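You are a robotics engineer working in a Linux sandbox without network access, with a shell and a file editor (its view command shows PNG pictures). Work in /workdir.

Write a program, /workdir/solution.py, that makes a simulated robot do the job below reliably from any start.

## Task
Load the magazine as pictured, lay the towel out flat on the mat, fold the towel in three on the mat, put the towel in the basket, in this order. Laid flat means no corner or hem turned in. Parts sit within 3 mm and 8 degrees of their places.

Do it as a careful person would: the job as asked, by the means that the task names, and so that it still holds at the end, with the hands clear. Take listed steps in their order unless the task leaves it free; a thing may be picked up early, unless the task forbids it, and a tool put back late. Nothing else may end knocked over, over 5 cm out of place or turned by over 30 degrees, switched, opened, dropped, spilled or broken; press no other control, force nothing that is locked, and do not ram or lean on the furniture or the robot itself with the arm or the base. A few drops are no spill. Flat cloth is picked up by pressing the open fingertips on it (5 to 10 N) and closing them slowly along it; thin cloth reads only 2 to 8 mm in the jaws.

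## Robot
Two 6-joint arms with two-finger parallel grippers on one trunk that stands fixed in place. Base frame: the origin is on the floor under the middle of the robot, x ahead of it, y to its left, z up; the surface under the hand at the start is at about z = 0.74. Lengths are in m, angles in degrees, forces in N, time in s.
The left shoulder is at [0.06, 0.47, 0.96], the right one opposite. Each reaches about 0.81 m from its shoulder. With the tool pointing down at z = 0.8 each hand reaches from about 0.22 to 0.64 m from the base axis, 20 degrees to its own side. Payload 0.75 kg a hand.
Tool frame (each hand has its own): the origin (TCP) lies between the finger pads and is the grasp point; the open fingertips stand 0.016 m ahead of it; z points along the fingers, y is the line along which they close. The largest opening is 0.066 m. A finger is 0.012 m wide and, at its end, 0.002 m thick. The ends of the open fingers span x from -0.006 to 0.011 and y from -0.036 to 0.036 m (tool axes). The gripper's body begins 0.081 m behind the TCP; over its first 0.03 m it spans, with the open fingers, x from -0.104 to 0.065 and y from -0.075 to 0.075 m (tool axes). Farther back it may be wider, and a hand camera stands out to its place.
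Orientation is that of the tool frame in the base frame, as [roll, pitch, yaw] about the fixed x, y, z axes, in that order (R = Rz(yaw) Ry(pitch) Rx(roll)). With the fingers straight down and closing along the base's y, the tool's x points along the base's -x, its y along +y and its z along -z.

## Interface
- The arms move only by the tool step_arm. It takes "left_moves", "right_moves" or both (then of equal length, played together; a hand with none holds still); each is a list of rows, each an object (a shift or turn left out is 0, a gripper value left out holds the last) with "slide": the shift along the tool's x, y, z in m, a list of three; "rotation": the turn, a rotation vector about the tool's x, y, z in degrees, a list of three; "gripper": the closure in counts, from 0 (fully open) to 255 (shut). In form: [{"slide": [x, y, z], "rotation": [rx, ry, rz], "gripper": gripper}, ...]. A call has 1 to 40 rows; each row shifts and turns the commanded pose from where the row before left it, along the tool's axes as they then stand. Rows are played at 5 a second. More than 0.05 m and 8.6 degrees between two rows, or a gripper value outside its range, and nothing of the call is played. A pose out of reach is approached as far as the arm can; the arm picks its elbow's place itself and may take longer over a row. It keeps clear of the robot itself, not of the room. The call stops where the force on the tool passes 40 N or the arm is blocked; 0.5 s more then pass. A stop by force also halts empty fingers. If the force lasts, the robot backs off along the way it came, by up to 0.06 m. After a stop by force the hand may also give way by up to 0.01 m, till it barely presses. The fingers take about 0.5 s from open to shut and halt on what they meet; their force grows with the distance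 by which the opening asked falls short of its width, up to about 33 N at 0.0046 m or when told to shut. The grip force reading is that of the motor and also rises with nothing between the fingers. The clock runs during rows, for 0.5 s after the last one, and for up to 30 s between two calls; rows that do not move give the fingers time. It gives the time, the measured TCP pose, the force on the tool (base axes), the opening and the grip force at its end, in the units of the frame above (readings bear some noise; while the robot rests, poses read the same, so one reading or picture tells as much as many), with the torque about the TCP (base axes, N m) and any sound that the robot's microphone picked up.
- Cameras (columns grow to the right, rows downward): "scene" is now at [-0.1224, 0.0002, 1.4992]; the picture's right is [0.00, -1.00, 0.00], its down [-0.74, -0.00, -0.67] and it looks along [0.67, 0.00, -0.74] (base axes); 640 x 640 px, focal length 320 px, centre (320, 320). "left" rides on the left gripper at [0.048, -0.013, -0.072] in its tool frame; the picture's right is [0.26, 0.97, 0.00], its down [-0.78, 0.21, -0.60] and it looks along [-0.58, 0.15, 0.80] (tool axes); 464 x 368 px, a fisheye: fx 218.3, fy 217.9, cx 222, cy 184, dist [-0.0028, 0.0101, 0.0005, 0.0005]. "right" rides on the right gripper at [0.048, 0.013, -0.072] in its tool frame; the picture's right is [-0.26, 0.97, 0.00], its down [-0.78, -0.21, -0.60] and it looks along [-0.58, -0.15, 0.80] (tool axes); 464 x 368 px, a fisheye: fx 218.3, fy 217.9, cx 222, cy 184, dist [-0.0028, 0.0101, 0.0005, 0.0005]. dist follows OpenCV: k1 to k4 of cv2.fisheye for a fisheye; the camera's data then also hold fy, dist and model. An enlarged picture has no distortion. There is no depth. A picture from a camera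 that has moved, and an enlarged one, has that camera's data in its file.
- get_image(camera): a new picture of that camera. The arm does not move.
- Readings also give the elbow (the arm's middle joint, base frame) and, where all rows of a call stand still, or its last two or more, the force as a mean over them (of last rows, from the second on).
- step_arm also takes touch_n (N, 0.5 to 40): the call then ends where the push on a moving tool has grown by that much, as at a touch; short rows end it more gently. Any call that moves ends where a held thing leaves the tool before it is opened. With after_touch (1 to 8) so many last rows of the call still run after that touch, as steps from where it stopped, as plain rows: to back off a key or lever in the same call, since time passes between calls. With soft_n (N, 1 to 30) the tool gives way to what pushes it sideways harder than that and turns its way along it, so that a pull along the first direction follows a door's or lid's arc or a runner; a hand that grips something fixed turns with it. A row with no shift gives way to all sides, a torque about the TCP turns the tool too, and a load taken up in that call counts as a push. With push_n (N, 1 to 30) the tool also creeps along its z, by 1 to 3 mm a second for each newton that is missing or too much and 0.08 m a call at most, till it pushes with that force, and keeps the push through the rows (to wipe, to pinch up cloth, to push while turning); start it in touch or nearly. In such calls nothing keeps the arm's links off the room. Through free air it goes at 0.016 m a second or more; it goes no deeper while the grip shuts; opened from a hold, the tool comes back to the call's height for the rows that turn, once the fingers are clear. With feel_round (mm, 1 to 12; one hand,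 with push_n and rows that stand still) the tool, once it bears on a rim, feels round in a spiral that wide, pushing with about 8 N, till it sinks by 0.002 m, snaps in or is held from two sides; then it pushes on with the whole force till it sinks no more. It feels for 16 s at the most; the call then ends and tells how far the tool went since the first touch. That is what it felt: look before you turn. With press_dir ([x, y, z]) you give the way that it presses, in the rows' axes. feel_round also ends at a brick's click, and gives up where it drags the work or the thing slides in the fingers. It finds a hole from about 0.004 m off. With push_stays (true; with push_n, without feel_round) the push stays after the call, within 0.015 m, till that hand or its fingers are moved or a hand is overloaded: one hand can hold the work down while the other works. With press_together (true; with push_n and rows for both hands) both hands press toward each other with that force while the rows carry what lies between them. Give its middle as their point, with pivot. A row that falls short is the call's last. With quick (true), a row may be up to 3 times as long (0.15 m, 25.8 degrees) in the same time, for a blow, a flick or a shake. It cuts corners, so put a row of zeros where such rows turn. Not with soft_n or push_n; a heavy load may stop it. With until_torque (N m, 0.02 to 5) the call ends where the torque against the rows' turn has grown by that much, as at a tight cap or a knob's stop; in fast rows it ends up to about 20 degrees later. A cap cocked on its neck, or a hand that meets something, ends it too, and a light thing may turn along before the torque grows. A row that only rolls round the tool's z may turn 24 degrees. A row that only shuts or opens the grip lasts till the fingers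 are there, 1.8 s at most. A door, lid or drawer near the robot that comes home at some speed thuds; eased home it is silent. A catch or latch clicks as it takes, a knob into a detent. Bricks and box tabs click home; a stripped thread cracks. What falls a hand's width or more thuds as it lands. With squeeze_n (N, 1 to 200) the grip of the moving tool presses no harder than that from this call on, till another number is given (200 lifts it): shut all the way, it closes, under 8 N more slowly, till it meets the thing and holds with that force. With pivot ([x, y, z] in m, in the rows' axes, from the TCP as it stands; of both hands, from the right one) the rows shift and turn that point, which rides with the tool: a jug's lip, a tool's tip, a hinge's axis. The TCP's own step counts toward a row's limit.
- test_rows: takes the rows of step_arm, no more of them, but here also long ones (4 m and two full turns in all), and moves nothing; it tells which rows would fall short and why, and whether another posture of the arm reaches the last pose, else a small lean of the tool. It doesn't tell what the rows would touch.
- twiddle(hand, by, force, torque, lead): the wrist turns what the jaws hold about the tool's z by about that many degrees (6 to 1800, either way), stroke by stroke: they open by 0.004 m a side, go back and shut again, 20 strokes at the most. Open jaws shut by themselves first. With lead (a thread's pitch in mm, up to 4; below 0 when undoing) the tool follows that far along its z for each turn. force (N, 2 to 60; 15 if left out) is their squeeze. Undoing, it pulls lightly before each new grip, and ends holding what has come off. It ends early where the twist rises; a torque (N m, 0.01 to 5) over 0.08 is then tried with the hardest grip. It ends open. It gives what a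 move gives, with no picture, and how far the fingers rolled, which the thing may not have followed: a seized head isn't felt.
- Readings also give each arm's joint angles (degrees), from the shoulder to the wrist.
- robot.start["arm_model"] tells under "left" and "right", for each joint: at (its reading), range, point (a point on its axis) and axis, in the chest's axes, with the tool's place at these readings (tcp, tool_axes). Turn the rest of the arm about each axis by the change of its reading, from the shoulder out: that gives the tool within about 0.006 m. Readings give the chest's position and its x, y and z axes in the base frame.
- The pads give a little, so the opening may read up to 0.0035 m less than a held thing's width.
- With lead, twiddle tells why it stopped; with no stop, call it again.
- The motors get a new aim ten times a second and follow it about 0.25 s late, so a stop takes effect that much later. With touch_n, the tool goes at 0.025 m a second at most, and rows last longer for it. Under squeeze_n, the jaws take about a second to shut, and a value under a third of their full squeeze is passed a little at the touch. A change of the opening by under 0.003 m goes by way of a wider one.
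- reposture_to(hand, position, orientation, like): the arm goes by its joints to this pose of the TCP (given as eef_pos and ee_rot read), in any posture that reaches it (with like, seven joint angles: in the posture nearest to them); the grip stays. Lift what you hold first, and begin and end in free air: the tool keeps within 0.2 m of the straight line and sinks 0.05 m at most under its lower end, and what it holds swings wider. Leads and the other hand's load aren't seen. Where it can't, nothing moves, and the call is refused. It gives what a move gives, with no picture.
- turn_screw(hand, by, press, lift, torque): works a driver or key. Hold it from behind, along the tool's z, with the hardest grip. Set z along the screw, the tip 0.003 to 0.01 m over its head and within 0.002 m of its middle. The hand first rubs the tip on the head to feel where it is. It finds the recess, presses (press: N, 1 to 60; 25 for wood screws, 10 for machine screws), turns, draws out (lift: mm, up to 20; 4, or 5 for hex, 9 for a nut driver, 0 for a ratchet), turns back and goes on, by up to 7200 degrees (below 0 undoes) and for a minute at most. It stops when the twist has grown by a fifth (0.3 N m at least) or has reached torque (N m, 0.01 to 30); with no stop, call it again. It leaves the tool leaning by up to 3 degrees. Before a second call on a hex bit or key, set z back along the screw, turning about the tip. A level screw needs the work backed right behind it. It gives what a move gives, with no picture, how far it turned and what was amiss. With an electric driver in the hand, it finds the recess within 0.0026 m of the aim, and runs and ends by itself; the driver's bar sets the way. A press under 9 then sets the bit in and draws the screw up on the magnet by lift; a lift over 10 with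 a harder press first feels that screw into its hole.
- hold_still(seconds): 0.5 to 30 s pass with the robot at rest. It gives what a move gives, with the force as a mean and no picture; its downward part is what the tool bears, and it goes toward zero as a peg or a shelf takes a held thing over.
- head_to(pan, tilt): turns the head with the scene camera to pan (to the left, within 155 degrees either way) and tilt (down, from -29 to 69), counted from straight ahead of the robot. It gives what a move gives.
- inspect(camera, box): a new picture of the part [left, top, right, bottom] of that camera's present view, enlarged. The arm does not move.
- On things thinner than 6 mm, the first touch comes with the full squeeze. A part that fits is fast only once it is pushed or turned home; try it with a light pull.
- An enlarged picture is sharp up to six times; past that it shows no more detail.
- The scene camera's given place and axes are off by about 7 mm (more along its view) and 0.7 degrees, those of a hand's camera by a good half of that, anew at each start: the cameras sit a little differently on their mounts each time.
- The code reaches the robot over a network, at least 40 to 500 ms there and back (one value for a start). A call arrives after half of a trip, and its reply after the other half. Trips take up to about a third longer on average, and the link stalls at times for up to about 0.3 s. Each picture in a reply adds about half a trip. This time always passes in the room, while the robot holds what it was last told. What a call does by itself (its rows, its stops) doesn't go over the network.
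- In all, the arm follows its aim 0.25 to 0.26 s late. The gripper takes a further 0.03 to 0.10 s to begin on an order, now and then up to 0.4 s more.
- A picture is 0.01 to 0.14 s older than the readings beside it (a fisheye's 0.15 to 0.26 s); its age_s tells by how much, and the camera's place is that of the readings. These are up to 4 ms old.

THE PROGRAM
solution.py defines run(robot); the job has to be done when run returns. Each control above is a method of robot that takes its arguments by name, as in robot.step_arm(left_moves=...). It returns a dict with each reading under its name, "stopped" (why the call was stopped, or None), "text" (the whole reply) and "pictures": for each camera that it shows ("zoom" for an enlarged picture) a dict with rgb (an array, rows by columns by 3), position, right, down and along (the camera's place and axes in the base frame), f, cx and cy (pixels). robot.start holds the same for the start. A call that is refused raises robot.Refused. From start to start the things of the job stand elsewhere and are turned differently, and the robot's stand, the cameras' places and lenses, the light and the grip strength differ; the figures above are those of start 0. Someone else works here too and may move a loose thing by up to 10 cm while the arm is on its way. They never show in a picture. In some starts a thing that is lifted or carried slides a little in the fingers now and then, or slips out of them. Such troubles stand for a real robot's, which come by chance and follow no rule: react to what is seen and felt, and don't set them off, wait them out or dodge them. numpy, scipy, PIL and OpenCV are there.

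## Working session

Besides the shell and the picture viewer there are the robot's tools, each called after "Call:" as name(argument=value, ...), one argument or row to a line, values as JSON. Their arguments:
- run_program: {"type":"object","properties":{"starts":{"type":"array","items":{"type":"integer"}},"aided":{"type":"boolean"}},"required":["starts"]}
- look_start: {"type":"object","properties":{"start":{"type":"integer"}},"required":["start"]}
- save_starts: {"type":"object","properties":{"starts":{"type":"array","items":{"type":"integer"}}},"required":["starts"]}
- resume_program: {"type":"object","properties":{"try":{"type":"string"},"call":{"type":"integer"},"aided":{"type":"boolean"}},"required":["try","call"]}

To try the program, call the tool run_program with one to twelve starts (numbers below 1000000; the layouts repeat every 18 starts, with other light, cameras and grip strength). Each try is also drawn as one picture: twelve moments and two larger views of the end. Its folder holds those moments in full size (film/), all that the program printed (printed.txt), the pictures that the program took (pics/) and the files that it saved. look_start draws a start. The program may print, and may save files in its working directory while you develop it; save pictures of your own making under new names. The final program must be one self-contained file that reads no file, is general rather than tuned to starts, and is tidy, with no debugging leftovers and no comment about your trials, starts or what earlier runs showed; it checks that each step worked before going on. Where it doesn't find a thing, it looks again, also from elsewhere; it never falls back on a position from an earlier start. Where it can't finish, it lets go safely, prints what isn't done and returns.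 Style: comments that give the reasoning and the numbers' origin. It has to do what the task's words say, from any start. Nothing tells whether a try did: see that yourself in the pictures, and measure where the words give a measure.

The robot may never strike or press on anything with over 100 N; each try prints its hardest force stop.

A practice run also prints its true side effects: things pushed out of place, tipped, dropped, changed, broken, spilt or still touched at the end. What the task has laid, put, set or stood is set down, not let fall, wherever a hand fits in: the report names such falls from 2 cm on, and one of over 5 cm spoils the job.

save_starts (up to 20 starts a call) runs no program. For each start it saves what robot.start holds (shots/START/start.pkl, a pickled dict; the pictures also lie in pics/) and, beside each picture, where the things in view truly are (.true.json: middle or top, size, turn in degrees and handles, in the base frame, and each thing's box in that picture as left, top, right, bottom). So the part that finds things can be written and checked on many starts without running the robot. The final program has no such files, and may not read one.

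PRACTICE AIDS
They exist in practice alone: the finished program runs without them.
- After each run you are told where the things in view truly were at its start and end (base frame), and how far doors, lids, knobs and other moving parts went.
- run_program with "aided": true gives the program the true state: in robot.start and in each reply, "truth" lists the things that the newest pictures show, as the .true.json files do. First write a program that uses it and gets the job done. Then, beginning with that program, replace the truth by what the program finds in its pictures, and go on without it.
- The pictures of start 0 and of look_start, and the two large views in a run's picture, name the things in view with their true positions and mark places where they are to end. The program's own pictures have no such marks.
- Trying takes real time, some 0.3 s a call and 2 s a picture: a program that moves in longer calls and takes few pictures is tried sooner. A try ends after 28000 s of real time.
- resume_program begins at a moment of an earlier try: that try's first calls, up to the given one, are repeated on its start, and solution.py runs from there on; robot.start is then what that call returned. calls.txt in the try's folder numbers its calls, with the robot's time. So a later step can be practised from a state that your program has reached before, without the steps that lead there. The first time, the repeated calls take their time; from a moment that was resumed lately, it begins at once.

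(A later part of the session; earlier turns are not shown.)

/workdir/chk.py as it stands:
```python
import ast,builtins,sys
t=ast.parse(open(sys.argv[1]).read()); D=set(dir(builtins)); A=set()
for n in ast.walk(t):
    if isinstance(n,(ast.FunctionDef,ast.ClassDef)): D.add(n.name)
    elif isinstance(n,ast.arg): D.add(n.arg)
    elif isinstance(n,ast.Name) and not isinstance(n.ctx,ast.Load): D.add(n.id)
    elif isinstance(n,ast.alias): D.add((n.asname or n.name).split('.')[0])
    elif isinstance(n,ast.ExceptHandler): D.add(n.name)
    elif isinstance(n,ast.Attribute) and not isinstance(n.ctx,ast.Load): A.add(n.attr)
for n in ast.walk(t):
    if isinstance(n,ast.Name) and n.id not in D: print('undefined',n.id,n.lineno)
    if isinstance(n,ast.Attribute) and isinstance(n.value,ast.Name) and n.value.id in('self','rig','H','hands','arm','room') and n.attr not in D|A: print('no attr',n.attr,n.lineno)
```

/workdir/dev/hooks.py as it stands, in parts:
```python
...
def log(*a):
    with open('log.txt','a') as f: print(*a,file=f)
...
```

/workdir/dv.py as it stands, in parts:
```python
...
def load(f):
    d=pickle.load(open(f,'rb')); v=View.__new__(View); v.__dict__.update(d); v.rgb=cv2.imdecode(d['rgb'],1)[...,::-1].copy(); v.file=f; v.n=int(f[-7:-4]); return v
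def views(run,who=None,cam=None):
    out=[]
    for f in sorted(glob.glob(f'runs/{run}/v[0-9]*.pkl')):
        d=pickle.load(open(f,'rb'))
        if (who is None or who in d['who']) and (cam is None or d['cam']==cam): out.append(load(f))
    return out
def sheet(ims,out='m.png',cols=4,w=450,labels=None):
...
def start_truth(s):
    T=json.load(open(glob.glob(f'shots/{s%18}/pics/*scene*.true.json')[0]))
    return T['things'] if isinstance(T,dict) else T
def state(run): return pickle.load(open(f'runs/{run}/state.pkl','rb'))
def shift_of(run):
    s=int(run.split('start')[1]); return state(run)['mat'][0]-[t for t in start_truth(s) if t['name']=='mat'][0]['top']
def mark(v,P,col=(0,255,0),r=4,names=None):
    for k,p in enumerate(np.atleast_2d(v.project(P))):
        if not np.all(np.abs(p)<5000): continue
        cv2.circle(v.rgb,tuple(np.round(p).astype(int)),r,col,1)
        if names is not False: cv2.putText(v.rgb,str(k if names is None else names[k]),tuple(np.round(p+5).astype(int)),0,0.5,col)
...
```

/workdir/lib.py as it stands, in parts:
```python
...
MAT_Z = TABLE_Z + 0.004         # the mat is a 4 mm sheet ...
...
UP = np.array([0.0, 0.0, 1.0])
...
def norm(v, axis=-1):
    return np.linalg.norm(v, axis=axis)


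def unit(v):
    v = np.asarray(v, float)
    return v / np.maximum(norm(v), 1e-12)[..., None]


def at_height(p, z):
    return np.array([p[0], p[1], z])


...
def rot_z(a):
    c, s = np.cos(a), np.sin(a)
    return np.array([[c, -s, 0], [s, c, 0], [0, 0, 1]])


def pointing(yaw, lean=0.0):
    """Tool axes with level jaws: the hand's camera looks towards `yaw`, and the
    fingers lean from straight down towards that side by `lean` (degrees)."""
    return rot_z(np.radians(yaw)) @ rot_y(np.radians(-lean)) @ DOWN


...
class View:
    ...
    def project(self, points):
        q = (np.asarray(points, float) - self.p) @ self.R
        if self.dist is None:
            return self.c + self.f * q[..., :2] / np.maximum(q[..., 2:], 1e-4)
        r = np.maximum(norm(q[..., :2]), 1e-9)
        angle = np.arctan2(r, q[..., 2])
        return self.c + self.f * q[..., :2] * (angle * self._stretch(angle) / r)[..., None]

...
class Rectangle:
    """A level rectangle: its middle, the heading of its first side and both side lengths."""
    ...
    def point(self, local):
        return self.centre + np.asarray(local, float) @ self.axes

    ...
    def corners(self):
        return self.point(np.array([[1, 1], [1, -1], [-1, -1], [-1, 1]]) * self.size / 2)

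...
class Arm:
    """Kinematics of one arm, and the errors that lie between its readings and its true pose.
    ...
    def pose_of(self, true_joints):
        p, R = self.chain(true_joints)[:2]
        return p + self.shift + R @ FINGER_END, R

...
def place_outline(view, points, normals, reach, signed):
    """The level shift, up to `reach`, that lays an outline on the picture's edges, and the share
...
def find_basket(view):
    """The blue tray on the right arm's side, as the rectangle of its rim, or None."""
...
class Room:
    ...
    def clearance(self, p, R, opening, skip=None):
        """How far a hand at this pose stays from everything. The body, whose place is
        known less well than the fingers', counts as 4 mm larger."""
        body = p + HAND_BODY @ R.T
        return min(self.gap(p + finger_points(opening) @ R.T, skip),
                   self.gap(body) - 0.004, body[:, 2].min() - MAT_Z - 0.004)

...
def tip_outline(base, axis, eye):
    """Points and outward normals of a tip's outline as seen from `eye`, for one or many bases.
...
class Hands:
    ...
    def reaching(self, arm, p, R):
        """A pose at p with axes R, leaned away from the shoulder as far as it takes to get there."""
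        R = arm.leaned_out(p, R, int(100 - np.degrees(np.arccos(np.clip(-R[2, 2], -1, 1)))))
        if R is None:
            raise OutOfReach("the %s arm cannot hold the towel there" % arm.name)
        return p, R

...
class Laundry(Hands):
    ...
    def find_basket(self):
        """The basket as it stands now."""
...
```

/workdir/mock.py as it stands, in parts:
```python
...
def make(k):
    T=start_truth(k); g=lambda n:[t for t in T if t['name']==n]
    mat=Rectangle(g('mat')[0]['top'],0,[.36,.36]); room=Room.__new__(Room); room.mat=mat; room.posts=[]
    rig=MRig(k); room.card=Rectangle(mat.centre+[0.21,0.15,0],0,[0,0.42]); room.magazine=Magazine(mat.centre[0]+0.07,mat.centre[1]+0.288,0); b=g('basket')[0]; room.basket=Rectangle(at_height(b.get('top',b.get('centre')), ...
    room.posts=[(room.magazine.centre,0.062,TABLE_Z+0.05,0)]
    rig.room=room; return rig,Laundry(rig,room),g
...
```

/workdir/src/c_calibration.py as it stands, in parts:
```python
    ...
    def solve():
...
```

View /workdir/m.png

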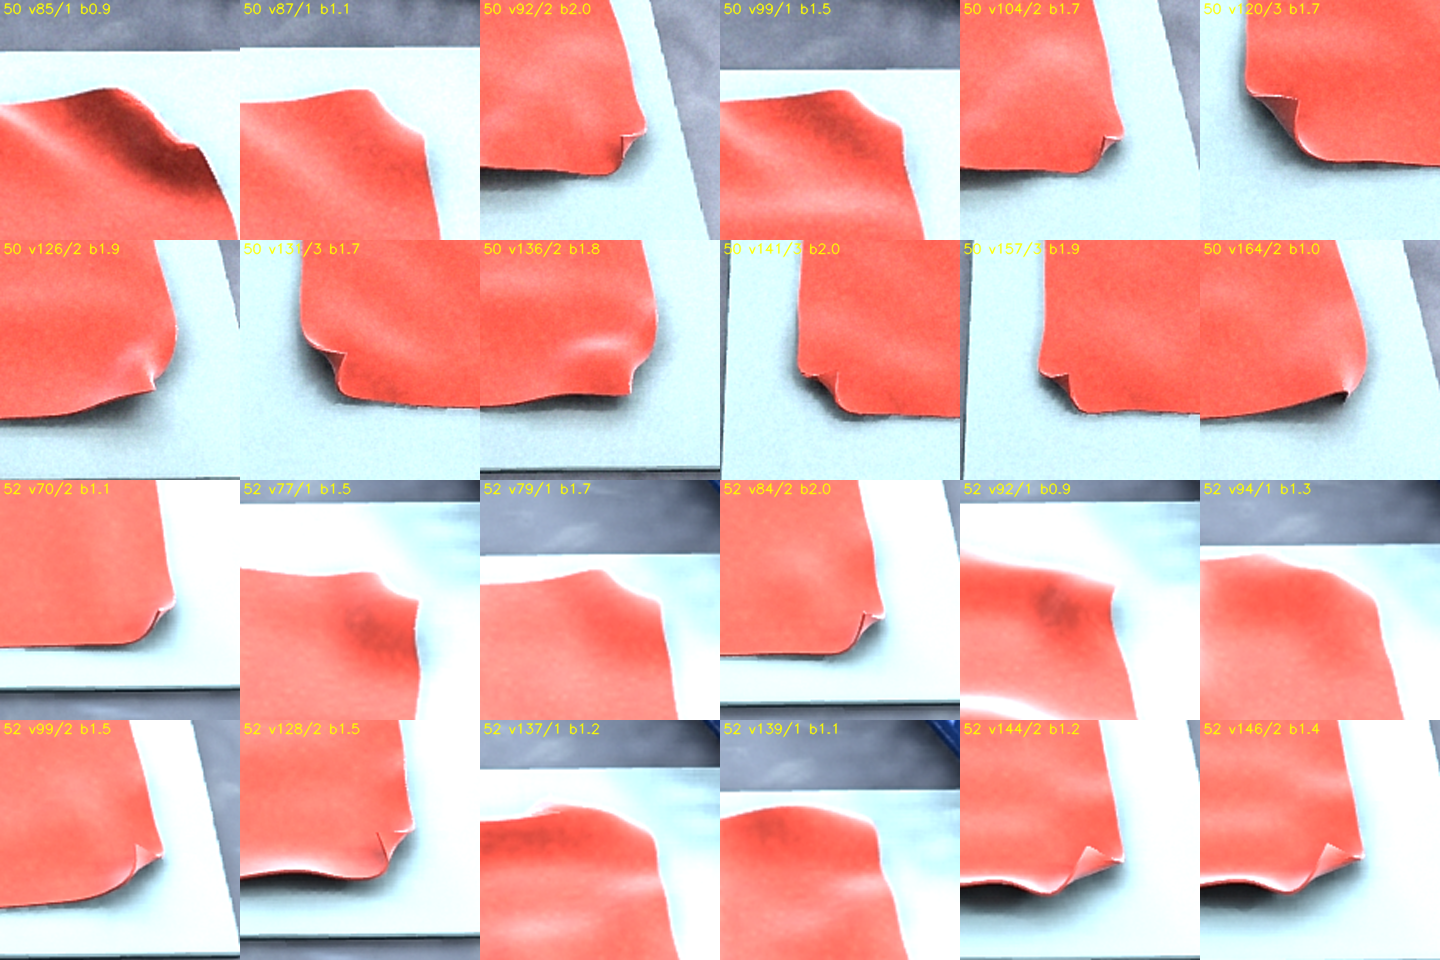

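```bash
cd /workdir; cat > t65.py <<'E'
import re,glob,sys
for f in sorted(sum((glob.glob(f'runs/{r}_*/log.txt') for r in sys.argv[1:]),[])):
    out=[];last=''
    for l in open(f):
        m=re.search(r'see area ([\d.]+).*?(?:blunt \[(.*?)\])?(?: clean|$)',l.strip())
        if m: last='%s%s'%(m[1][1:] if m[1][0]=='0' else m[1], '' if not m[2] else ''.join(' %s%s'%(n,b) for n,b in zip(('FL','FR','NR','NL'),m[2].split()) if float(b)>=0.9))
        m=re.search(r'STEP (\w+)',l)
        if m:
            if last: out.append('('+last+')')
            out.append({'open_out':'O','lay_again':'L','turn_out':'t','smooth':'s','fold':'F','stow':'S'}[m[1]]); last=''
        if 'TROUBLE' in l: out.append('!')
    print(f[5:-8],''.join(out))
E
python3 t65.py 052 051; sed -n '/STEP stow/,/TROUBLE/p' runs/052_start52/log.txt | cut -c1-250
```

```text
051_start14 (.29)O(.65)O(.87)t(.91)t!(.91)t(.97)tL!(.91)t(.92)t(.94)tL!(.94)t(.89)t(.85)t(.84)O(.89)t(.98)ts(.99)ts(.99)F(.33)S
051_start16 (.34)O!(.15)O(.79)t(.75)t(.84)t(.86)L!(.84)t(.85)tL!(.85)tO(.47)O(.84)t(.83)t(.90)t(.92)L!(.88)t(.90)t(.91)tL!(.89)t(.90)tL
051_start18 (.36)O(.90)t(1.00)F(.36)S
051_start38 (.35)O(.65)O(.50)O(.30)O(.89)t(.88)t(.87)t(.87)O(.85)t(.79)t(.78)t(.87)L(.89)t(.93)t(.98)tsL
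051_start40 (.31)O!(.31)O(.84)t(.89)t(.97)t(.97)s(.98)s(.98)L(.88)t(.88)t(.98)ts(.98)tsL(.84)t!(.84)t(.78)t(.78)t(.84)O(.98)ts(.98)F(.35)S
051_start48 (.32)O(.90)t(.94)tL(.88)t(.93)tL(.90)t(1.01)F(.34)S
052_start39 (.38)O!(.31)O(.87)L(.87)t(.94)t(.97)s(.98)F(.35)S
052_start41 (.29)O(.39)O(.88 NL1.9)L(.91)t(.94)t(.99 FL1.2)ts(1.00 FL1.2)tsL(.90 NL1.4)L(.91)t(.95 FL0.9)t
052_start42 (.31)O(.87)t(.84)t(.89 FR5.7)L(.89)t(.95 FL0.9)t(.98)F(.31)S
052_start43 (.38)O(.80)L(.82 FL1.)L(.89)t(.97 FL1.1)ts(.98 FL1.)ts(.98 FL1.1)tL(.83 FL1. FR1.)t(.91 FR1.4)t(.93)L(.89)t(.96)s(.97)s(.97)F(.35)S!(.34)S!(.33)S
052_start44 (.38)O(.84)t(.94 FR1.1)t(.95)ts(.96)s(.96)F(.36)S
052_start45 (.30)O(.87 NR1.8)L(.90)t(.87 FR2.2)t(.86 FR2.1)t(.85 FR2.1)L(.89 NR1.9)L(.90)t(.96 FR0.9)s(.97 FL1.2)ts(.98 FL1.1)tL(.90)t!(.90)t(1.00)F(.37)S
052_start46 (.35)O(.84)L(.87)t(.97)s(.98)sF(.35)S
052_start47 (.38)O(.86)t(.87)t(.89)t(.98)s(.98)F(.35)S
052_start50 (.30)O(.82 NR1.4)L(.85)t(.98 FR1.)ts(.99 FR1.2)tsL(.86 NR1.9)L(.86)t(.94 FR1.5)tL(.87 NR1.7)O(.85 NR1.3)L(.84 NL1.8)L(.90 NR1.9)L(.86 NL1.6)L(.89 NR1.7)L(.85 NL2.)O(.84 FR1.1 NR1.8)L(.86 NL1.9)L(.88 NR1.)t(.97 FL1.1 NR1.1)s(.98)sF(.35)S
052_start52 (.34)O(.89 NR1.1)L(.85)t(.94 FR1.5)t(.98 FR2.)tL(.89 NR2.)L(.84 FL1. FR1.4)t(.94)t(.96 FR1.5)tL(.89 NR1.4)O(.45)O(.83 FR1.1)L(.88 NR1.5)L(.88 FR1.3)t(.87 FR2.2)t(.93 FR1.3)t(.94 FR1.)L(.88 NR1.3)t(.98 NR1.3)F(.34)S!(.17)O!(.17)O!(.35)O
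052_start56 (.35)O(.84)t(.87)t(.94 FR0.9)tL(.90)t(.98)F(.33)S
[1552 #920 v150] STEP stow
[1563 #927 v151] press [('r', np.float64(-4.3), np.float64(3.8), np.float64(21.4))]
  close [('r', np.float64(65.6), array([1.4, 6.3, 3.3]), array([ 3.6,  7.5, -2.2]))]
  close [('r', np.float64(37.8), array([2.3, 3.8, 3.2]), array([-6.3, -9.8, 13.1]))]
  close [('r', np.float64(19.4), array([2. , 4.6, 3.1]), array([2.1, 3.1, 8.1]))]
  close [('r', np.float64(4.4), array([1.1, 3.4, 3.1]), array([ -7.3, -13. ,  13.1]))]
[1572 #934 v152] pinch right at [ 359.4 -195.8] close 90 lean 24 open 64 -> 4.4 slope -0.2
TROUBLE OutOfReach('the right arm cannot hold the towel there') ['stow', 'stage', 'reaching']
```

```bash
cd /workdir; cat > t66.py <<'E'
from dv import *
for run in ['052_start52','051_start16']:
    for v in views(run,'find_basket'):
        b=find_basket(v); print(run,v.n,b.centre-shift_of(run),b.yaw)
        mark(v,b.corners()+0.04*UP); 
        if run=='052_start52': sheet([v],cols=1,w=900)
print([ (t['name'],t.get('top'),t.get('middle'),t.get('turn')) for t in start_truth(16) if 'basket' in t['name']])
E
python3 t66.py
```

```text
052_start52 150 [ 0.7612 -0.4046  0.74  ] -63.08237824515866
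[('basket', [0.751, -0.405, 0.744], None, None)]
```

View /workdir/m.png

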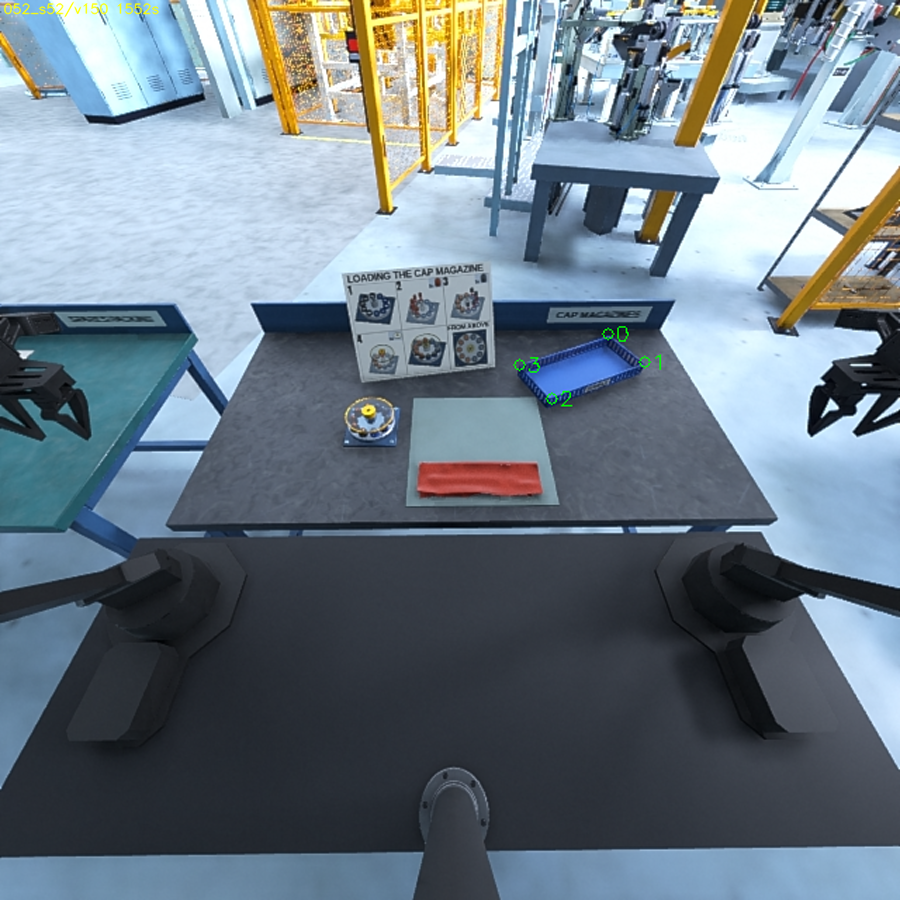

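```bash
cd /workdir; cat mk.sh; cat mock.py; python3 -c "
from dv import *
for s in range(18): print(s,[t for t in start_truth(s) if t['name']=='basket'][0])" | cut -c1-220
```

```text
#!/bin/bash
cd /workdir; (python3 mock.py 0,1,2,3,4,5,6,7,8 > o1.txt 2>&1 & python3 mock.py 9,10,11,12,13,14,15,16,17 > o2.txt 2>&1; wait); cat o1.txt o2.txt | cut -c1-${1:-420}
import sys,traceback,time
from dv import *
import lib; lib.log=lib.tt=lambda *a:None
class MRig(Rig):
    def __init__(s,k):
        st=pickle.load(open('shots/%d/start.pkl'%k,'rb'))
        class R0: start=st
        Rig.__init__(s,R0); s.head=View(st['pictures']['scene']); s.scene=s.head; s.poly=None; s.t=0; s.minclear=9; s.notes=[]
        for a in s.arms: a.goal=a.solve(*parked(a)); a.joints=a.goal.copy()
    def play(s,steps,persist=False):
        for st in steps:
            for a,(j,o) in st.items():
                p,R=a.pose_of(j)
                if abs(j[4])<np.radians(5) and np.abs(j-a.goal)[3]>0.08: s.notes.append('sing '+a.name[0]+' '+'/'.join([f.name for f in traceback.extract_stack()][-6:-3]))
                a.goal=j; a.joints=j.copy()
                if o is not None: a.opening=max(o,0.002)
                low=0.006*abs(R[2,0])+(a.opening/2)*abs(R[2,1])
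                if p[2]-low<MAT_Z+0.0035:
                    try: a.joints=a.solve(at_height(p,MAT_Z+0.0035+low),R,j)
                    except OutOfReach: pass
                c=s.room.clearance(*a.pose(),a.opening)
                if c<-0.002: s.notes.append('hit %s %s %.0f'%(a.name[0],'/'.join([f.name for f in traceback.extract_stack()][-6:-3]),c*1e3//5*5))
            d=apart(arm_shape(s.left,s.left.goal)[::2],arm_shape(s.right,s.right.goal)[::2])
            if d<0.008: s.notes.append('hands '+[f.name for f in traceback.extract_stack()][-4])
        s.t+=len(steps)*0.2+0.8
    def render(s,v):
        v.rgb=np.full((640,640,3),120,np.uint8); P=np.array(s.poly); P=np.vstack([np.linspace(a,b,20) for a,b in zip(P,np.roll(P,-1,0))])
        cv2.fillPoly(v.rgb,[(v.project(P)*16).astype(np.int32)],(200,60,50),cv2.LINE_AA,4); return v
    def look(s,arm=None): import copy; s.scene=s.render(copy.copy(s.head)); return s.scene
    def above(s,c,half):
        return s.render(View(dict(rgb=np.zeros((2,2,3)),position=at_height(c,MAT_Z+1),right=[0,-1,0],down=[-1,0,0],along=[0,0,-1],f=300/half,cx=320,cy=320)))
    def look_over(s,c,half): return s.above(c,half)
    def look_at(s,p): return None
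    def close_up(s,arm,p,r): return s.above(p,r)
def make(k):
    T=start_truth(k); g=lambda n:[t for t in T if t['name']==n]
    mat=Rectangle(g('mat')[0]['top'],0,[.36,.36]); room=Room.__new__(Room); room.mat=mat; room.posts=[]
    rig=MRig(k); room.card=Rectangle(mat.centre+[0.21,0.15,0],0,[0,0.42]); room.magazine=Magazine(mat.centre[0]+0.07,mat.centre[1]+0.288,0); b=g('basket')[0]; room.basket=Rectangle(at_height(b.get('top',b.get('centre')),TABLE_Z),b['turn'] if 'turn' in b else b['yaw'],BASKET_SIZE)
    room.posts=[(room.magazine.centre,0.062,TABLE_Z+0.05,0)]
    rig.room=room; return rig,Laundry(rig,room),g
def rect(c,yaw,size): return Rectangle(at_height(c,CLOTH_Z),yaw,size).corners()
def step(rig,H,name,f):
    t=rig.t; c=time.time()
    try: f()
    except Trouble as e:
        rig.notes.append('%s: %s %s'%(name,e,[f.name for f in traceback.extract_tb(e.__traceback__)][2:5])); H.give_up_hold()
    return '%s %.0f/%.0f'%(name,rig.t-t,time.time()-c)
if __name__=='__main__':
  for k in map(int,sys.argv[1].split(',')):
    rig,H,g=make(k); out=[]; tw=np.array(np.mean(g('towel')[0]['own_corners'],0)); rng=np.random.default_rng(k)
    rig.poly=rect(tw,rng.uniform(0,90),[.17,.17]); t0,l0=H.trail,H.lay; n=[0]
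    def trail(i):
        t0(i); A=at_height(H.right.aim()[0],CLOTH_Z); d=direction(90+rng.uniform(0,20)); e=np.cross(UP,d); rig.poly=[A-0.02*d,A+0.26*d+0.09*e,A+0.35*d,A+0.26*d-0.09*e]
    def lay_away(*a):
        l0(*a); A,Q=[at_height(x.aim()[0],CLOTH_Z) for x in (H.right,H.left)]; n[0]+=1
        if n[0]==1: rig.poly=[A,Q,(A+Q)/2-[0.225,0,0]]
        else: rig.poly=rect((A+Q)/2-[0.112,0,0],rng.uniform(-5,5),[.272,.296])
    H.trail,H.lay=trail,lay_away
    out.append(step(rig,H,'open',lambda:H.open_out(H.see())))
    out.append(step(rig,H,'place',lambda:H.lay_again(H.near_tips(H.see()))) if n[0]==2 else '')
    out.append(step(rig,H,'wipe',lambda:H.turn_out(H.see(),[])))
    for done in ([0,-.06,.06,-.12,.09],[0,-.06,.06,.12,-.09]):
        rig.poly=rect(H.place.point([-0.012,0]),1,[.272,.296]); out.append(step(rig,H,'t',lambda:H.turn_out(H.see(),list(done)) or rig.notes.append('no turn %s'%done[3])))
    rig.poly=rect(H.place.centre,1,[.296,.275]); out.append(step(rig,H,'smooth',lambda:H.smooth(H.see(),[]) or rig.notes.append('no smooth')))
    rig.poly=rect(H.place.centre,1,[.275,.296]); out.append(step(rig,H,'smooth',lambda:H.smooth(H.see(),[]) or rig.notes.append('no smooth')))
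    rig.poly=rect(H.place.centre,1,[.296,.296]); out.append(step(rig,H,'fold',lambda:H.fold(H.see())))
    rig.poly=rect(H.place.point([-0.095,0]),1,[.115,.296]); cl=H.see(); p0=H.pinch
    def pinch(*a):
        r=p0(*a); rig.poly=rect(H.place.point([-0.095,0.1]),1,[.115,.1]); return r
    H.pinch=pinch; out.append(step(rig,H,'stow',lambda:H.stow(cl)))
    out.append('low %s'%np.round(H.right.lowbend)) if 0 else 0
    print(k,H.mat.centre[:2],H.mat.local(H.place.centre),' '.join(out),sorted(set(rig.notes)),flush=True)
0 {'name': 'basket', 'top': [0.672, -0.422, 0.744], 'size': [0.338, 0.148], 'yaw': -93.0}
1 {'name': 'basket', 'top': [0.679, -0.298, 0.744], 'size': [0.338, 0.148], 'yaw': -115.0}
2 {'name': 'basket', 'top': [0.651, -0.55, 0.744], 'size': [0.338, 0.148], 'yaw': -95.0}
3 {'name': 'basket', 'top': [0.676, -0.469, 0.744], 'size': [0.338, 0.148], 'yaw': -106.0}
4 {'name': 'basket', 'top': [0.755, -0.368, 0.744], 'size': [0.338, 0.148], 'yaw': -97.0}
5 {'name': 'basket', 'top': [0.564, -0.529, 0.744], 'size': [0.338, 0.148], 'yaw': -85.0}
6 {'name': 'basket', 'top': [0.61, -0.516, 0.744], 'size': [0.338, 0.148], 'yaw': -79.0}
7 {'name': 'basket', 'top': [0.681, -0.318, 0.744], 'size': [0.338, 0.148], 'yaw': -97.0}
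8 {'name': 'basket', 'top': [0.715, -0.447, 0.744], 'size': [0.338, 0.148], 'yaw': -82.0}
9 {'name': 'basket', 'top': [0.738, -0.393, 0.744], 'size': [0.338, 0.148], 'yaw': -103.0}
10 {'name': 'basket', 'top': [0.695, -0.384, 0.744], 'size': [0.338, 0.148], 'yaw': -93.0}
11 {'name': 'basket', 'top': [0.617, -0.42, 0.744], 'size': [0.338, 0.148], 'yaw': -66.0}
12 {'name': 'basket', 'top': [0.686, -0.462, 0.744], 'size': [0.338, 0.148], 'yaw': -89.0}
13 {'name': 'basket', 'top': [0.57, -0.549, 0.744], 'size': [0.338, 0.148], 'yaw': -99.0}
14 {'name': 'basket', 'top': [0.695, -0.384, 0.744], 'size': [0.338, 0.148], 'yaw': -110.0}
15 {'name': 'basket', 'top': [0.686, -0.422, 0.744], 'size': [0.338, 0.148], 'yaw': -110.0}
16 {'name': 'basket', 'top': [0.751, -0.405, 0.744], 'size': [0.338, 0.148], 'yaw': -65.0}
17 {'name': 'basket', 'top': [0.575, -0.555, 0.744], 'size': [0.338, 0.148], 'yaw': -75.0}
```

```bash
cd /workdir; cat > t67.py <<'E'
from mock import *
for k,db in ((16,(0,0,0)),(16,(0.01,0,2)),(16,(0.02,0,2)),(4,(0,0,0)),(4,(0.02,0,0)),(8,(0.02,0,0))):
    rig,H,g=make(k); b=H.room.basket; basket=H.room.basket=Rectangle(b.centre+[db[0],db[1],0],b.yaw+db[2],b.size); arm=H.right
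    R=pointing(0,24); turned=rot_z(np.radians(basket.yaw+90))@R; o=[]
    for u,h in ((0.02,0.15),(0.08,0.075),(0.122,0.03),(0.112,0.025)):
        p=at_height(basket.point([u,-0.012]),MAT_Z+h)
        for back in np.arange(0,0.1,0.004):
            q=p-back*unit(at_height(p-arm.shoulder,0))
            try: q,Rq=H.reaching(arm,q,turned)
            except OutOfReach: continue
            o.append('d%.3f back%.0f lean%.0f clr%.0f j%s'%(norm((p-arm.shoulder)[:2]),back*1e3,np.degrees(np.arccos(-Rq[2,2])),H.room.clearance(q,Rq,0.003)*1e3,np.degrees(arm.solve(q,Rq)[2:]).round().astype(int))); break
    print(k,db,*o,sep='\n    ')
E
python3 t67.py
```

```text
16
    (0, 0, 0)
    d0.690 back0 lean33 clr110 j[ 38  12  56 -29]
    d0.714 back0 lean39 clr46 j[ 40  19  43 -41]
    d0.733 back0 lean52 clr7 j[ 49  45  21 -73]
    d0.729 back0 lean50 clr6 j[ 49  41  22 -68]
16
    (0.01, 0, 2)
    d0.701 back0 lean37 clr110 j[ 40  15  51 -34]
    d0.727 back0 lean43 clr45 j[ 38  22  40 -46]
    d0.747 back8 lean58 clr3 j[ 51  68  17 -98]
    d0.742 back4 lean58 clr0 j[  52   71   16 -100]
16
    (0.02, 0, 2)
    d0.711 back0 lean39 clr110 j[ 37  15  50 -34]
    d0.737 back0 lean48 clr43 j[ 43  28  31 -53]
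    d0.757 back16 lean60 clr-0 j[  52   78   16 -108]
    d0.752 back16 lean56 clr-1 j[ 51  61  17 -91]
4
    (0, 0, 0)
    d0.686 back0 lean32 clr111 j[39 -8 57 19]
    d0.674 back0 lean24 clr49 j[36 -5 60 12]
    d0.668 back0 lean24 clr27 j[42 -3 52  8]
    d0.669 back0 lean24 clr28 j[42 -4 52  9]
4
    (0.02, 0, 0)
    d0.706 back0 lean38 clr110 j[40 -9 49 20]
    d0.694 back0 lean30 clr47 j[37 -5 52 13]
    d0.688 back0 lean30 clr25 j[43 -4 45  8]
    d0.689 back0 lean30 clr24 j[42 -4 44 10]
8
    (0.02, 0, 0)
    d0.666 back0 lean26 clr111 j[ 39   4  63 -10]
    d0.677 back0 lean26 clr48 j[ 38   7  57 -17]
    d0.687 back0 lean30 clr26 j[ 41  11  47 -24]
    d0.684 back0 lean30 clr24 j[ 43  10  45 -24]
```

```bash
cd /workdir; cat dev/tr_mag.py; grep -n "insert\|pick\|fit_cup\|survey\|feel\|deliver" runs/052_start44/log.txt | cut -c1-230 | head -60
```

```text
trace(Loader,'survey',lambda s,a,r:([t.kind[0]+'_'*t.fallen for t in s.tips],sorted(map(int,s.filled)),s.cover and s.cover.foot))
trace(Loader,'pick',lambda s,a,r:(a[0].kind,a[0].foot,int(a[1]),a[2],None if r is None else mm(r),s.arm.opening))
trace(Loader,'insert',lambda s,a,r:(r,mm(s.shifts[-1]) if s.shifts else None,mm(s.arm.pose()[0]+s.arm.pose()[1]@a[1]-a[2])))
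trace(Loader,'move'); trace(Loader,'stand_up',lambda s,a,r:(a[0].foot,int(heading(a[0].axis))))
1:[77 #49 v23] survey (['p', 'p', 'p', 'p', 'p', 'c', 'c', 'c', 'c', 'c'], [], array([0.6092, 0.327 , 0.74  ]))
2:[90 #57 v25] pick ('plain', array([0.373 , 0.0905, 0.74  ]), -45, 0, array([-1. ,  0.7,  9.9]), 0.0147)
3:[97 #62 v26] insert (np.True_, array([-0.9,  0. ,  0. ]), array([ 0.7, -0.1,  1.2]))
5:[108 #73 v28] pick ('plain', array([0.2844, 0.1163, 0.74  ]), -60, 0, array([-0.7,  0.3, 10.1]), 0.0147)
7:[124 #80 v29] insert (np.True_, array([-0.6, -0.4,  0. ]), array([ 2.4, -1.1,  2.6]))
9:[136 #91 v31] pick ('plain', array([0.2938, 0.2067, 0.74  ]), -45, 0, array([-1.9,  0.4, 10.4]), 0.0147)
10:[142 #96 v32] insert (np.True_, array([-0.8, -0.3,  0. ]), array([-0.9,  0.1,  1.1]))
12:[154 #107 v34] pick ('plain', array([0.2981, 0.2735, 0.74  ]), -30, 0, array([-1.8,  0.7,  9.2]), 0.0147)
14:[177 #114 v35] insert (np.True_, array([-0.8,  0.1,  0. ]), array([-0.2,  0.2,  1.1]))
16:[189 #125 v37] pick ('plain', array([0.2648, 0.461 , 0.74  ]), 0, 0, array([-3.3,  0.8, 10.5]), 0.0147)
17:[196 #130 v38] insert (np.True_, array([-0.9, -0.5,  0. ]), array([-0. ,  0.1,  1.6]))
19:[206 #141 v40] pick ('coated', array([0.3931, 0.1303, 0.74  ]), -45, 0, array([-1.7,  0.5, 10.2]), 0.0147)
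20:[212 #146 v41] insert (np.True_, array([-0.5, -0.6,  0. ]), array([-0.2, -0.2,  1.1]))
22:[224 #157 v43] pick ('coated', array([0.4013, 0.1751, 0.74  ]), -30, 0, array([-1.9,  0.7, 10.1]), 0.0147)
23:[230 #162 v44] insert (np.True_, array([-0.4, -0.7,  0. ]), array([-0.2,  0.6,  1.1]))
25:[242 #173 v46] pick ('coated', array([0.4388, 0.4383, 0.74  ]), -15, 0, array([-1.4,  0.7, 10. ]), 0.0147)
26:[250 #178 v47] insert (np.True_, array([-0.5, -0.2,  0. ]), array([-0.2,  0.4,  1.2]))
28:[261 #189 v49] pick ('coated', array([0.2549, 0.1638, 0.74  ]), -45, 0, array([-1.6,  0.3, 10.8]), 0.0144)
29:[268 #194 v50] insert (np.True_, array([-0.8, -0.6,  0. ]), array([ 0.1, -0.7,  1.8]))
31:[280 #205 v52] pick ('coated', array([0.2732, 0.3768, 0.74  ]), -30, 0, array([-1.4,  0.5,  9.9]), 0.0147)
32:[286 #210 v53] insert (np.True_, array([-1. , -0.3,  0. ]), array([ 0.9, -0.6,  1.3]))
34:[294 #215 v54] survey ([], [0, 1, 2, 3, 4, 5, 6, 7, 8, 9], array([0.6092, 0.328 , 0.74  ]))
35:[308 #225 v56] pick ('cover', array([0.6079, 0.3275, 0.74  ]), -15, 0, array([0.5, 0.6, 8.5]), 0.0326)
36:[315 #230 v56] insert (np.True_, array([-1. , -0.3,  0. ]), array([ 1.5, -0.8,  5.4]))
```

```bash
cd /workdir; sed -n '6p;13p' runs/052_start44/log.txt | cut -c1-500; sed -n '74,84p;108,116p' runs/052_start44/calls.txt; python3 - <<'E'
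from dv import *
run='052_start44'
V=[load(f'runs/{run}/v{n:03d}.pkl') for n in (28,29,32,35,38,54,53,57)]
st=state(run); print(shift_of(run))
v=V[5]; p=v.project([0.49,0.163,0.775]); x,y=p.astype(int); V[5]=v.rgb[y-70:y+70,x-70:x+70]
sheet(V,cols=4,w=440)
E
echo; grep -h "feel\|rim\|spiral" runs/05[0-2]*/log.txt | cut -c1-260 | head -30
```

```text
  [123] {'stopped': 'stopped in row 3 (left hand): it sank and bears again, or is held from two sides; the commanded pose is now the measured one', 'the left tool went since the first touch': [-0.0027, 0.0024, -0.0082]}
  [176] {'the left tool went since the first touch': [-0.0014, 0.0006, -0.0042]}
74 111.5 s step_arm
75 111.5 s inspect
76 112.6 s step_arm
77 113.5 s step_arm
78 114.7 s step_arm
79 123.3 s step_arm
80 124.1 s reposture_to
81 125.5 s step_arm
82 126.7 s step_arm
83 127.6 s step_arm
84 129.8 s step_arm
108 156.3 s step_arm
109 156.4 s inspect
110 157.4 s step_arm
111 158.4 s step_arm
112 159.6 s step_arm
113 176.4 s step_arm
114 177.2 s reposture_to
115 178.3 s step_arm
116 179.5 s step_arm
[0.0062 0.017  0.    ]
```

View /workdir/m.png

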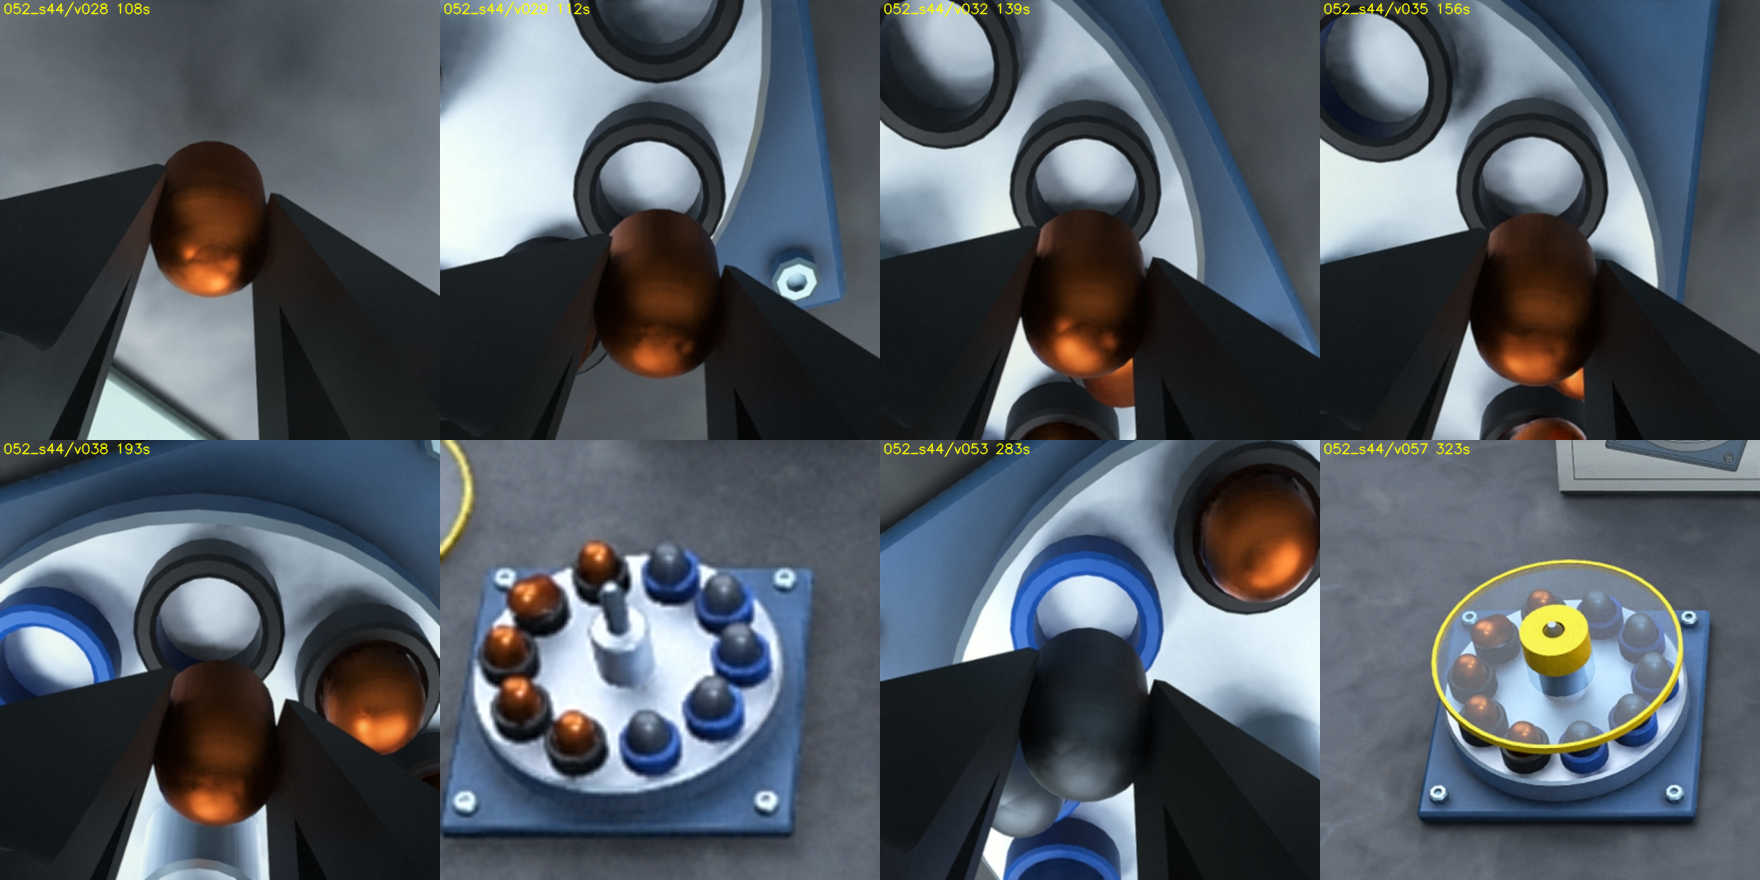

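```bash
cd /workdir; cat > t68.py <<'E'
from dv import *
import re,sys
Z=[];D=[]
for f in sorted(glob.glob('runs/052_*/log.txt')+glob.glob('runs/051_*/log.txt')):
    run=f[5:-8]
    if not glob.glob(f'runs/{run}/state.pkl'): continue
    st=state(run); arm=Arm('left',pickle.load(open('shots/0/start.pkl','rb'))); arm.offsets,arm.shift,arm.mount=st['arms']['left']
    held=None; o=[]
    for l in open(f):
        m=re.search(r"v(\d+)\] pick \('(plain|coated)'.*array\(\[([-\d., ]+)\]\), 0",l)
        if m: held=np.array(eval(m[3]))/1e3; kind=m[2]; n=int(m[1])
        m=re.search(r"v(\d+)\] insert .*array\(\[([-\d., ]+)\]\)\)",l)
        if m and held is not None:
            Z.append(eval(m[2])); v=load(f'runs/{run}/v{n+1:03d}.pkl'); p,R=arm.pose_of(v.raw[2]+arm.offsets)
            foot=p+R@held; pts,nr=tip_outline(foot,UP,v.p); used=np.r_[1:8,10:17]
            sh,share=place_outline(v,pts[used],nr[used],0.005,False); d=R.T@sh*1e3
            o.append('%s%.1f,%.1f/%d'%(kind[0],d[0],d[1],share*14+.5)); D.append([*d[:2],share]); held=None
    print(run[4:],' '.join(o))
Z=np.array(Z); print(np.percentile(Z,[0,2,10,50,90,98,100],axis=0).T)
E
python3 t68.py
```

```text
start14 p-0.5,0.1/11 p0.0,-0.1/12 p-0.4,-0.1/11 p-0.5,0.6/12 p-0.5,0.1/13 c-0.3,0.2/11 c-0.3,0.6/11 c-0.8,-0.1/13 c-0.6,-0.1/10
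start16 p-0.6,0.1/12 p-0.9,0.3/9 p-0.7,0.2/13 p-0.6,-0.4/13 p-0.5,0.2/9 c0.2,0.4/7 c-0.3,-0.1/9 c-0.4,-0.1/10 c-0.9,0.2/14 c-0.3,-0.2/12
start18 p0.0,-0.0/11 p-0.2,0.4/13 p0.4,0.8/7 p0.2,0.6/8 p0.2,0.3/12 c0.2,-0.2/12 c0.2,-0.3/12 c0.1,-0.3/11 c-1.4,-2.1/7 c0.4,-0.1/11
start38 p0.1,0.3/12 p-0.9,0.3/11 p-0.2,0.2/13 p0.1,0.3/11 p0.7,0.1/9 c0.4,-0.4/12 c-0.7,1.0/13 c0.5,-0.2/11 c-0.1,0.4/11 c0.0,1.1/8
start40 p0.6,0.4/9 p0.7,0.1/8 p-1.0,0.1/12 p-0.0,0.2/11 p-0.6,0.1/8 c0.4,-0.0/9 c-0.2,0.4/11 c-0.7,0.3/12 c-0.3,-0.1/10 c-0.0,0.3/13
start48 p-0.3,0.3/13 p-0.5,-0.4/13 p0.2,0.0/13 p-0.8,-0.2/12 p-0.5,-0.1/8 c-0.4,0.1/9 c-0.2,-0.1/12 c-0.0,0.1/14 c-0.1,-0.0/13 c0.1,-0.3/13
start39 p-0.5,0.0/13 p-0.1,0.3/12 p-0.4,0.1/12 p-0.5,0.7/12 p-0.5,0.6/12 c0.4,0.1/12 c3.9,-3.2/9 c-0.1,-0.1/13 c-0.2,0.2/12 c-0.4,0.0/12
start41 p-0.1,0.4/14 p0.1,0.6/12 p0.0,0.2/12 p-0.4,0.8/13 p-0.4,0.8/13 c2.8,2.4/6 c-0.5,0.6/9 c-0.5,0.2/13 c-0.1,0.7/11 c1.0,-1.5/8
start42 p-0.3,-0.3/13 p0.1,0.1/12 p-0.4,0.3/11 p-0.5,0.1/13 p-0.1,0.4/12 c4.3,-2.1/11 c-0.4,0.3/12 c0.1,-0.0/14 c-0.1,-0.0/12 c0.0,0.2/11
start43 p0.8,0.5/9 p-0.2,0.4/11 p-0.5,-0.5/11 p0.1,-0.3/10 p0.2,0.4/8 c-0.4,0.4/12 c-0.5,0.1/10 c0.3,0.4/13 c0.4,-1.7/9 c4.8,-2.3/12
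start44 p0.1,0.3/14 p0.0,0.2/14 p-0.2,0.3/13 p-0.4,0.4/13 p-0.2,-0.2/14 c0.3,-1.1/8 c-0.0,0.1/14 c-0.9,0.2/14 c-0.1,0.4/11 c-0.1,0.3/13
start45 p0.6,-0.0/13 p-0.3,0.7/13 p0.1,0.6/11 p-0.5,0.4/12 p-0.3,0.8/13 c0.4,0.4/12 c0.5,0.3/10 c-0.2,0.4/13 c-0.1,0.7/13 c4.2,-1.9/11
start46 p0.0,-0.1/12 p0.2,-0.1/12 p-0.3,0.3/13 p0.2,0.0/13 p-0.1,0.3/13 c0.3,-0.1/13 c0.4,0.1/10 c0.1,-0.3/13 c0.6,-1.6/6 c-0.2,0.2/13
start47 p2.5,-3.8/8 p0.2,0.1/13 p0.6,-0.2/12 p0.4,0.1/14 p0.3,0.3/14 c0.3,0.4/12 c0.0,0.1/13 c-0.2,0.2/13 c-0.1,-0.2/12 c0.8,-0.1/10
start50 p0.1,0.0/12 p0.7,0.8/13 p-0.2,-0.2/12 p1.5,0.0/8 p-0.3,-0.1/12 c-0.0,0.6/13 c-0.5,0.1/13 c-0.3,-0.0/13 c-0.2,-2.1/8 c-0.2,-0.5/12
start52 p4.9,-2.2/10 p0.3,-0.1/7 p-0.3,-0.3/13 p-0.3,0.2/13 p0.2,0.3/12 c-0.4,-0.2/10 c0.4,0.4/9 c3.6,-1.7/11 c-0.3,-0.0/12 c0.6,0.5/13
start56 p0.2,0.2/13 p-0.3,0.5/14 p0.4,0.6/8 p-0.1,0.6/14 p0.5,-0.8/8 c1.9,-0.8/12 c-0.1,0.7/12 c4.9,-0.5/9 c0.3,-0.0/12 c0.2,0.2/13
[[-1.4   -1.    -0.7    0.1    0.92   1.728  2.9  ]
 [-2.5   -1.164 -0.7   -0.1    0.5    0.7    1.1  ]
 [-1.4   -0.364  0.2    1.2    2.52   3.864  4.   ]]
```

```bash
cd /workdir; cat build.sh; cat mkstate.py; ls dev; grep -l STATE dev/*; sed -n 1,70p dev/common.py 2>/dev/null; grep "see area" runs/052_start45/log.txt | head -4 | cut -c1-200; grep -h "insert" runs/05[12]*/log.txt | awk '{print}' | grep -B0 -A0 "x" | head -1; for f in runs/05[12]*/log.txt; do grep -A1 "pick ('cover" $f | grep insert | sed 's/.*array//' ; done | tr '\n' ' '
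```

```text
#!/bin/bash
# usage: build.sh experiment.py   (dev build)
cd /workdir; cat src/[a-y]_*.py > lib.py; cat lib.py dev/hooks.py "$@" > solution.py; python3 chk.py solution.py
import sys,pickle,zlib,base64
from dv import *
run=sys.argv[1]; s=int(run.split('start')[1])
st=pickle.load(open(f'shots/{s%18}/start.pkl','rb'))
print('STATE=%r'%base64.b64encode(zlib.compress(pickle.dumps((state(run),st['arm_model'],np.array([t for t in start_truth(s) if t['name']=='mat'][0]['top']))))))
base.py
e1.py
e10.py
e13.py
e14.py
e15.py
e16.py
e17.py
e18.py
e19.py
e2.py
e20.py
e21.py
e22.py
e23.py
e24.py
e25.py
e26.py
e27.py
e28.py
e29.py
e3.py
e31.py
e32.py
e4.py
e5.py
e6.py
e7.py
e8.py
e9.py
f_old.py
hooks.py
kin0.py
pk.py
plough.py
st.py
topple.py
tr_mag.py
tr_tow.py
vis0.py
whole.py
dev/hooks.py
dev/st.py
[343 #233 v59] see area 0.30 box [ 380.1 -450.6] [184.4 192.8] 12 (357,-553) 91° 51/27 d1.08 | (280,-373) 89° 54/90 d0.07 | (357,-356) 131° 92/27 d1.04 | (472,-442) 163° 4/71 d1.27 | (474,-466) 99° 49
[374 #249 v62] see area 0.41 box [ 425.  -152.8] [150.  363.8] 13 (412,30) 87° 76/108 d-0.04 | (474,-35) 124° 132/35 d0.77 | (415,-341) 61° 32/130 d0.52
[419 #273 v66] see area 0.57 box [546.5 -29. ] [301.2 300.3] -45 (339,-27) 90° 213/194 d-0.09 | (553,172) 92° 50/173 d-0.01 | (585,143) 128° 48/45 d0.47 | (571,-185) 172° 4/4 d1.40 | (578,-210) 34° 50
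[474 #301 v70] see area 0.87 box [443.8 -36.5] [274.1 295.7] 1 (578,111) 87° 132/274 | (570,-180) 89° 44/91 | (335,-183) 129° 29/196 | (305,106) 89° 277/193 blunt [0.2 0.5 1.8 0.2] clean False flat Fa
([-0.9,  0.4, -0.5])) ([ 0.6, -0. ,  4.6])) ([ 1.3, -0.9,  2.3])) ([ 0. , -0.1, -0.6])) ([ 0.6, -0.3, -0.6])) ([-0.8,  0.9, -0.4])) ([ 1.5, -0.8,  5.4])) ([-0. ,  0.2, -0.6])) ([ 0.1, -0. , -0.2])) ([-1.6, -0.4,  0.8])) ([ 0.3, -0.3,  3.5])) ([ 0.6, -0.1,  4. ])) 
```

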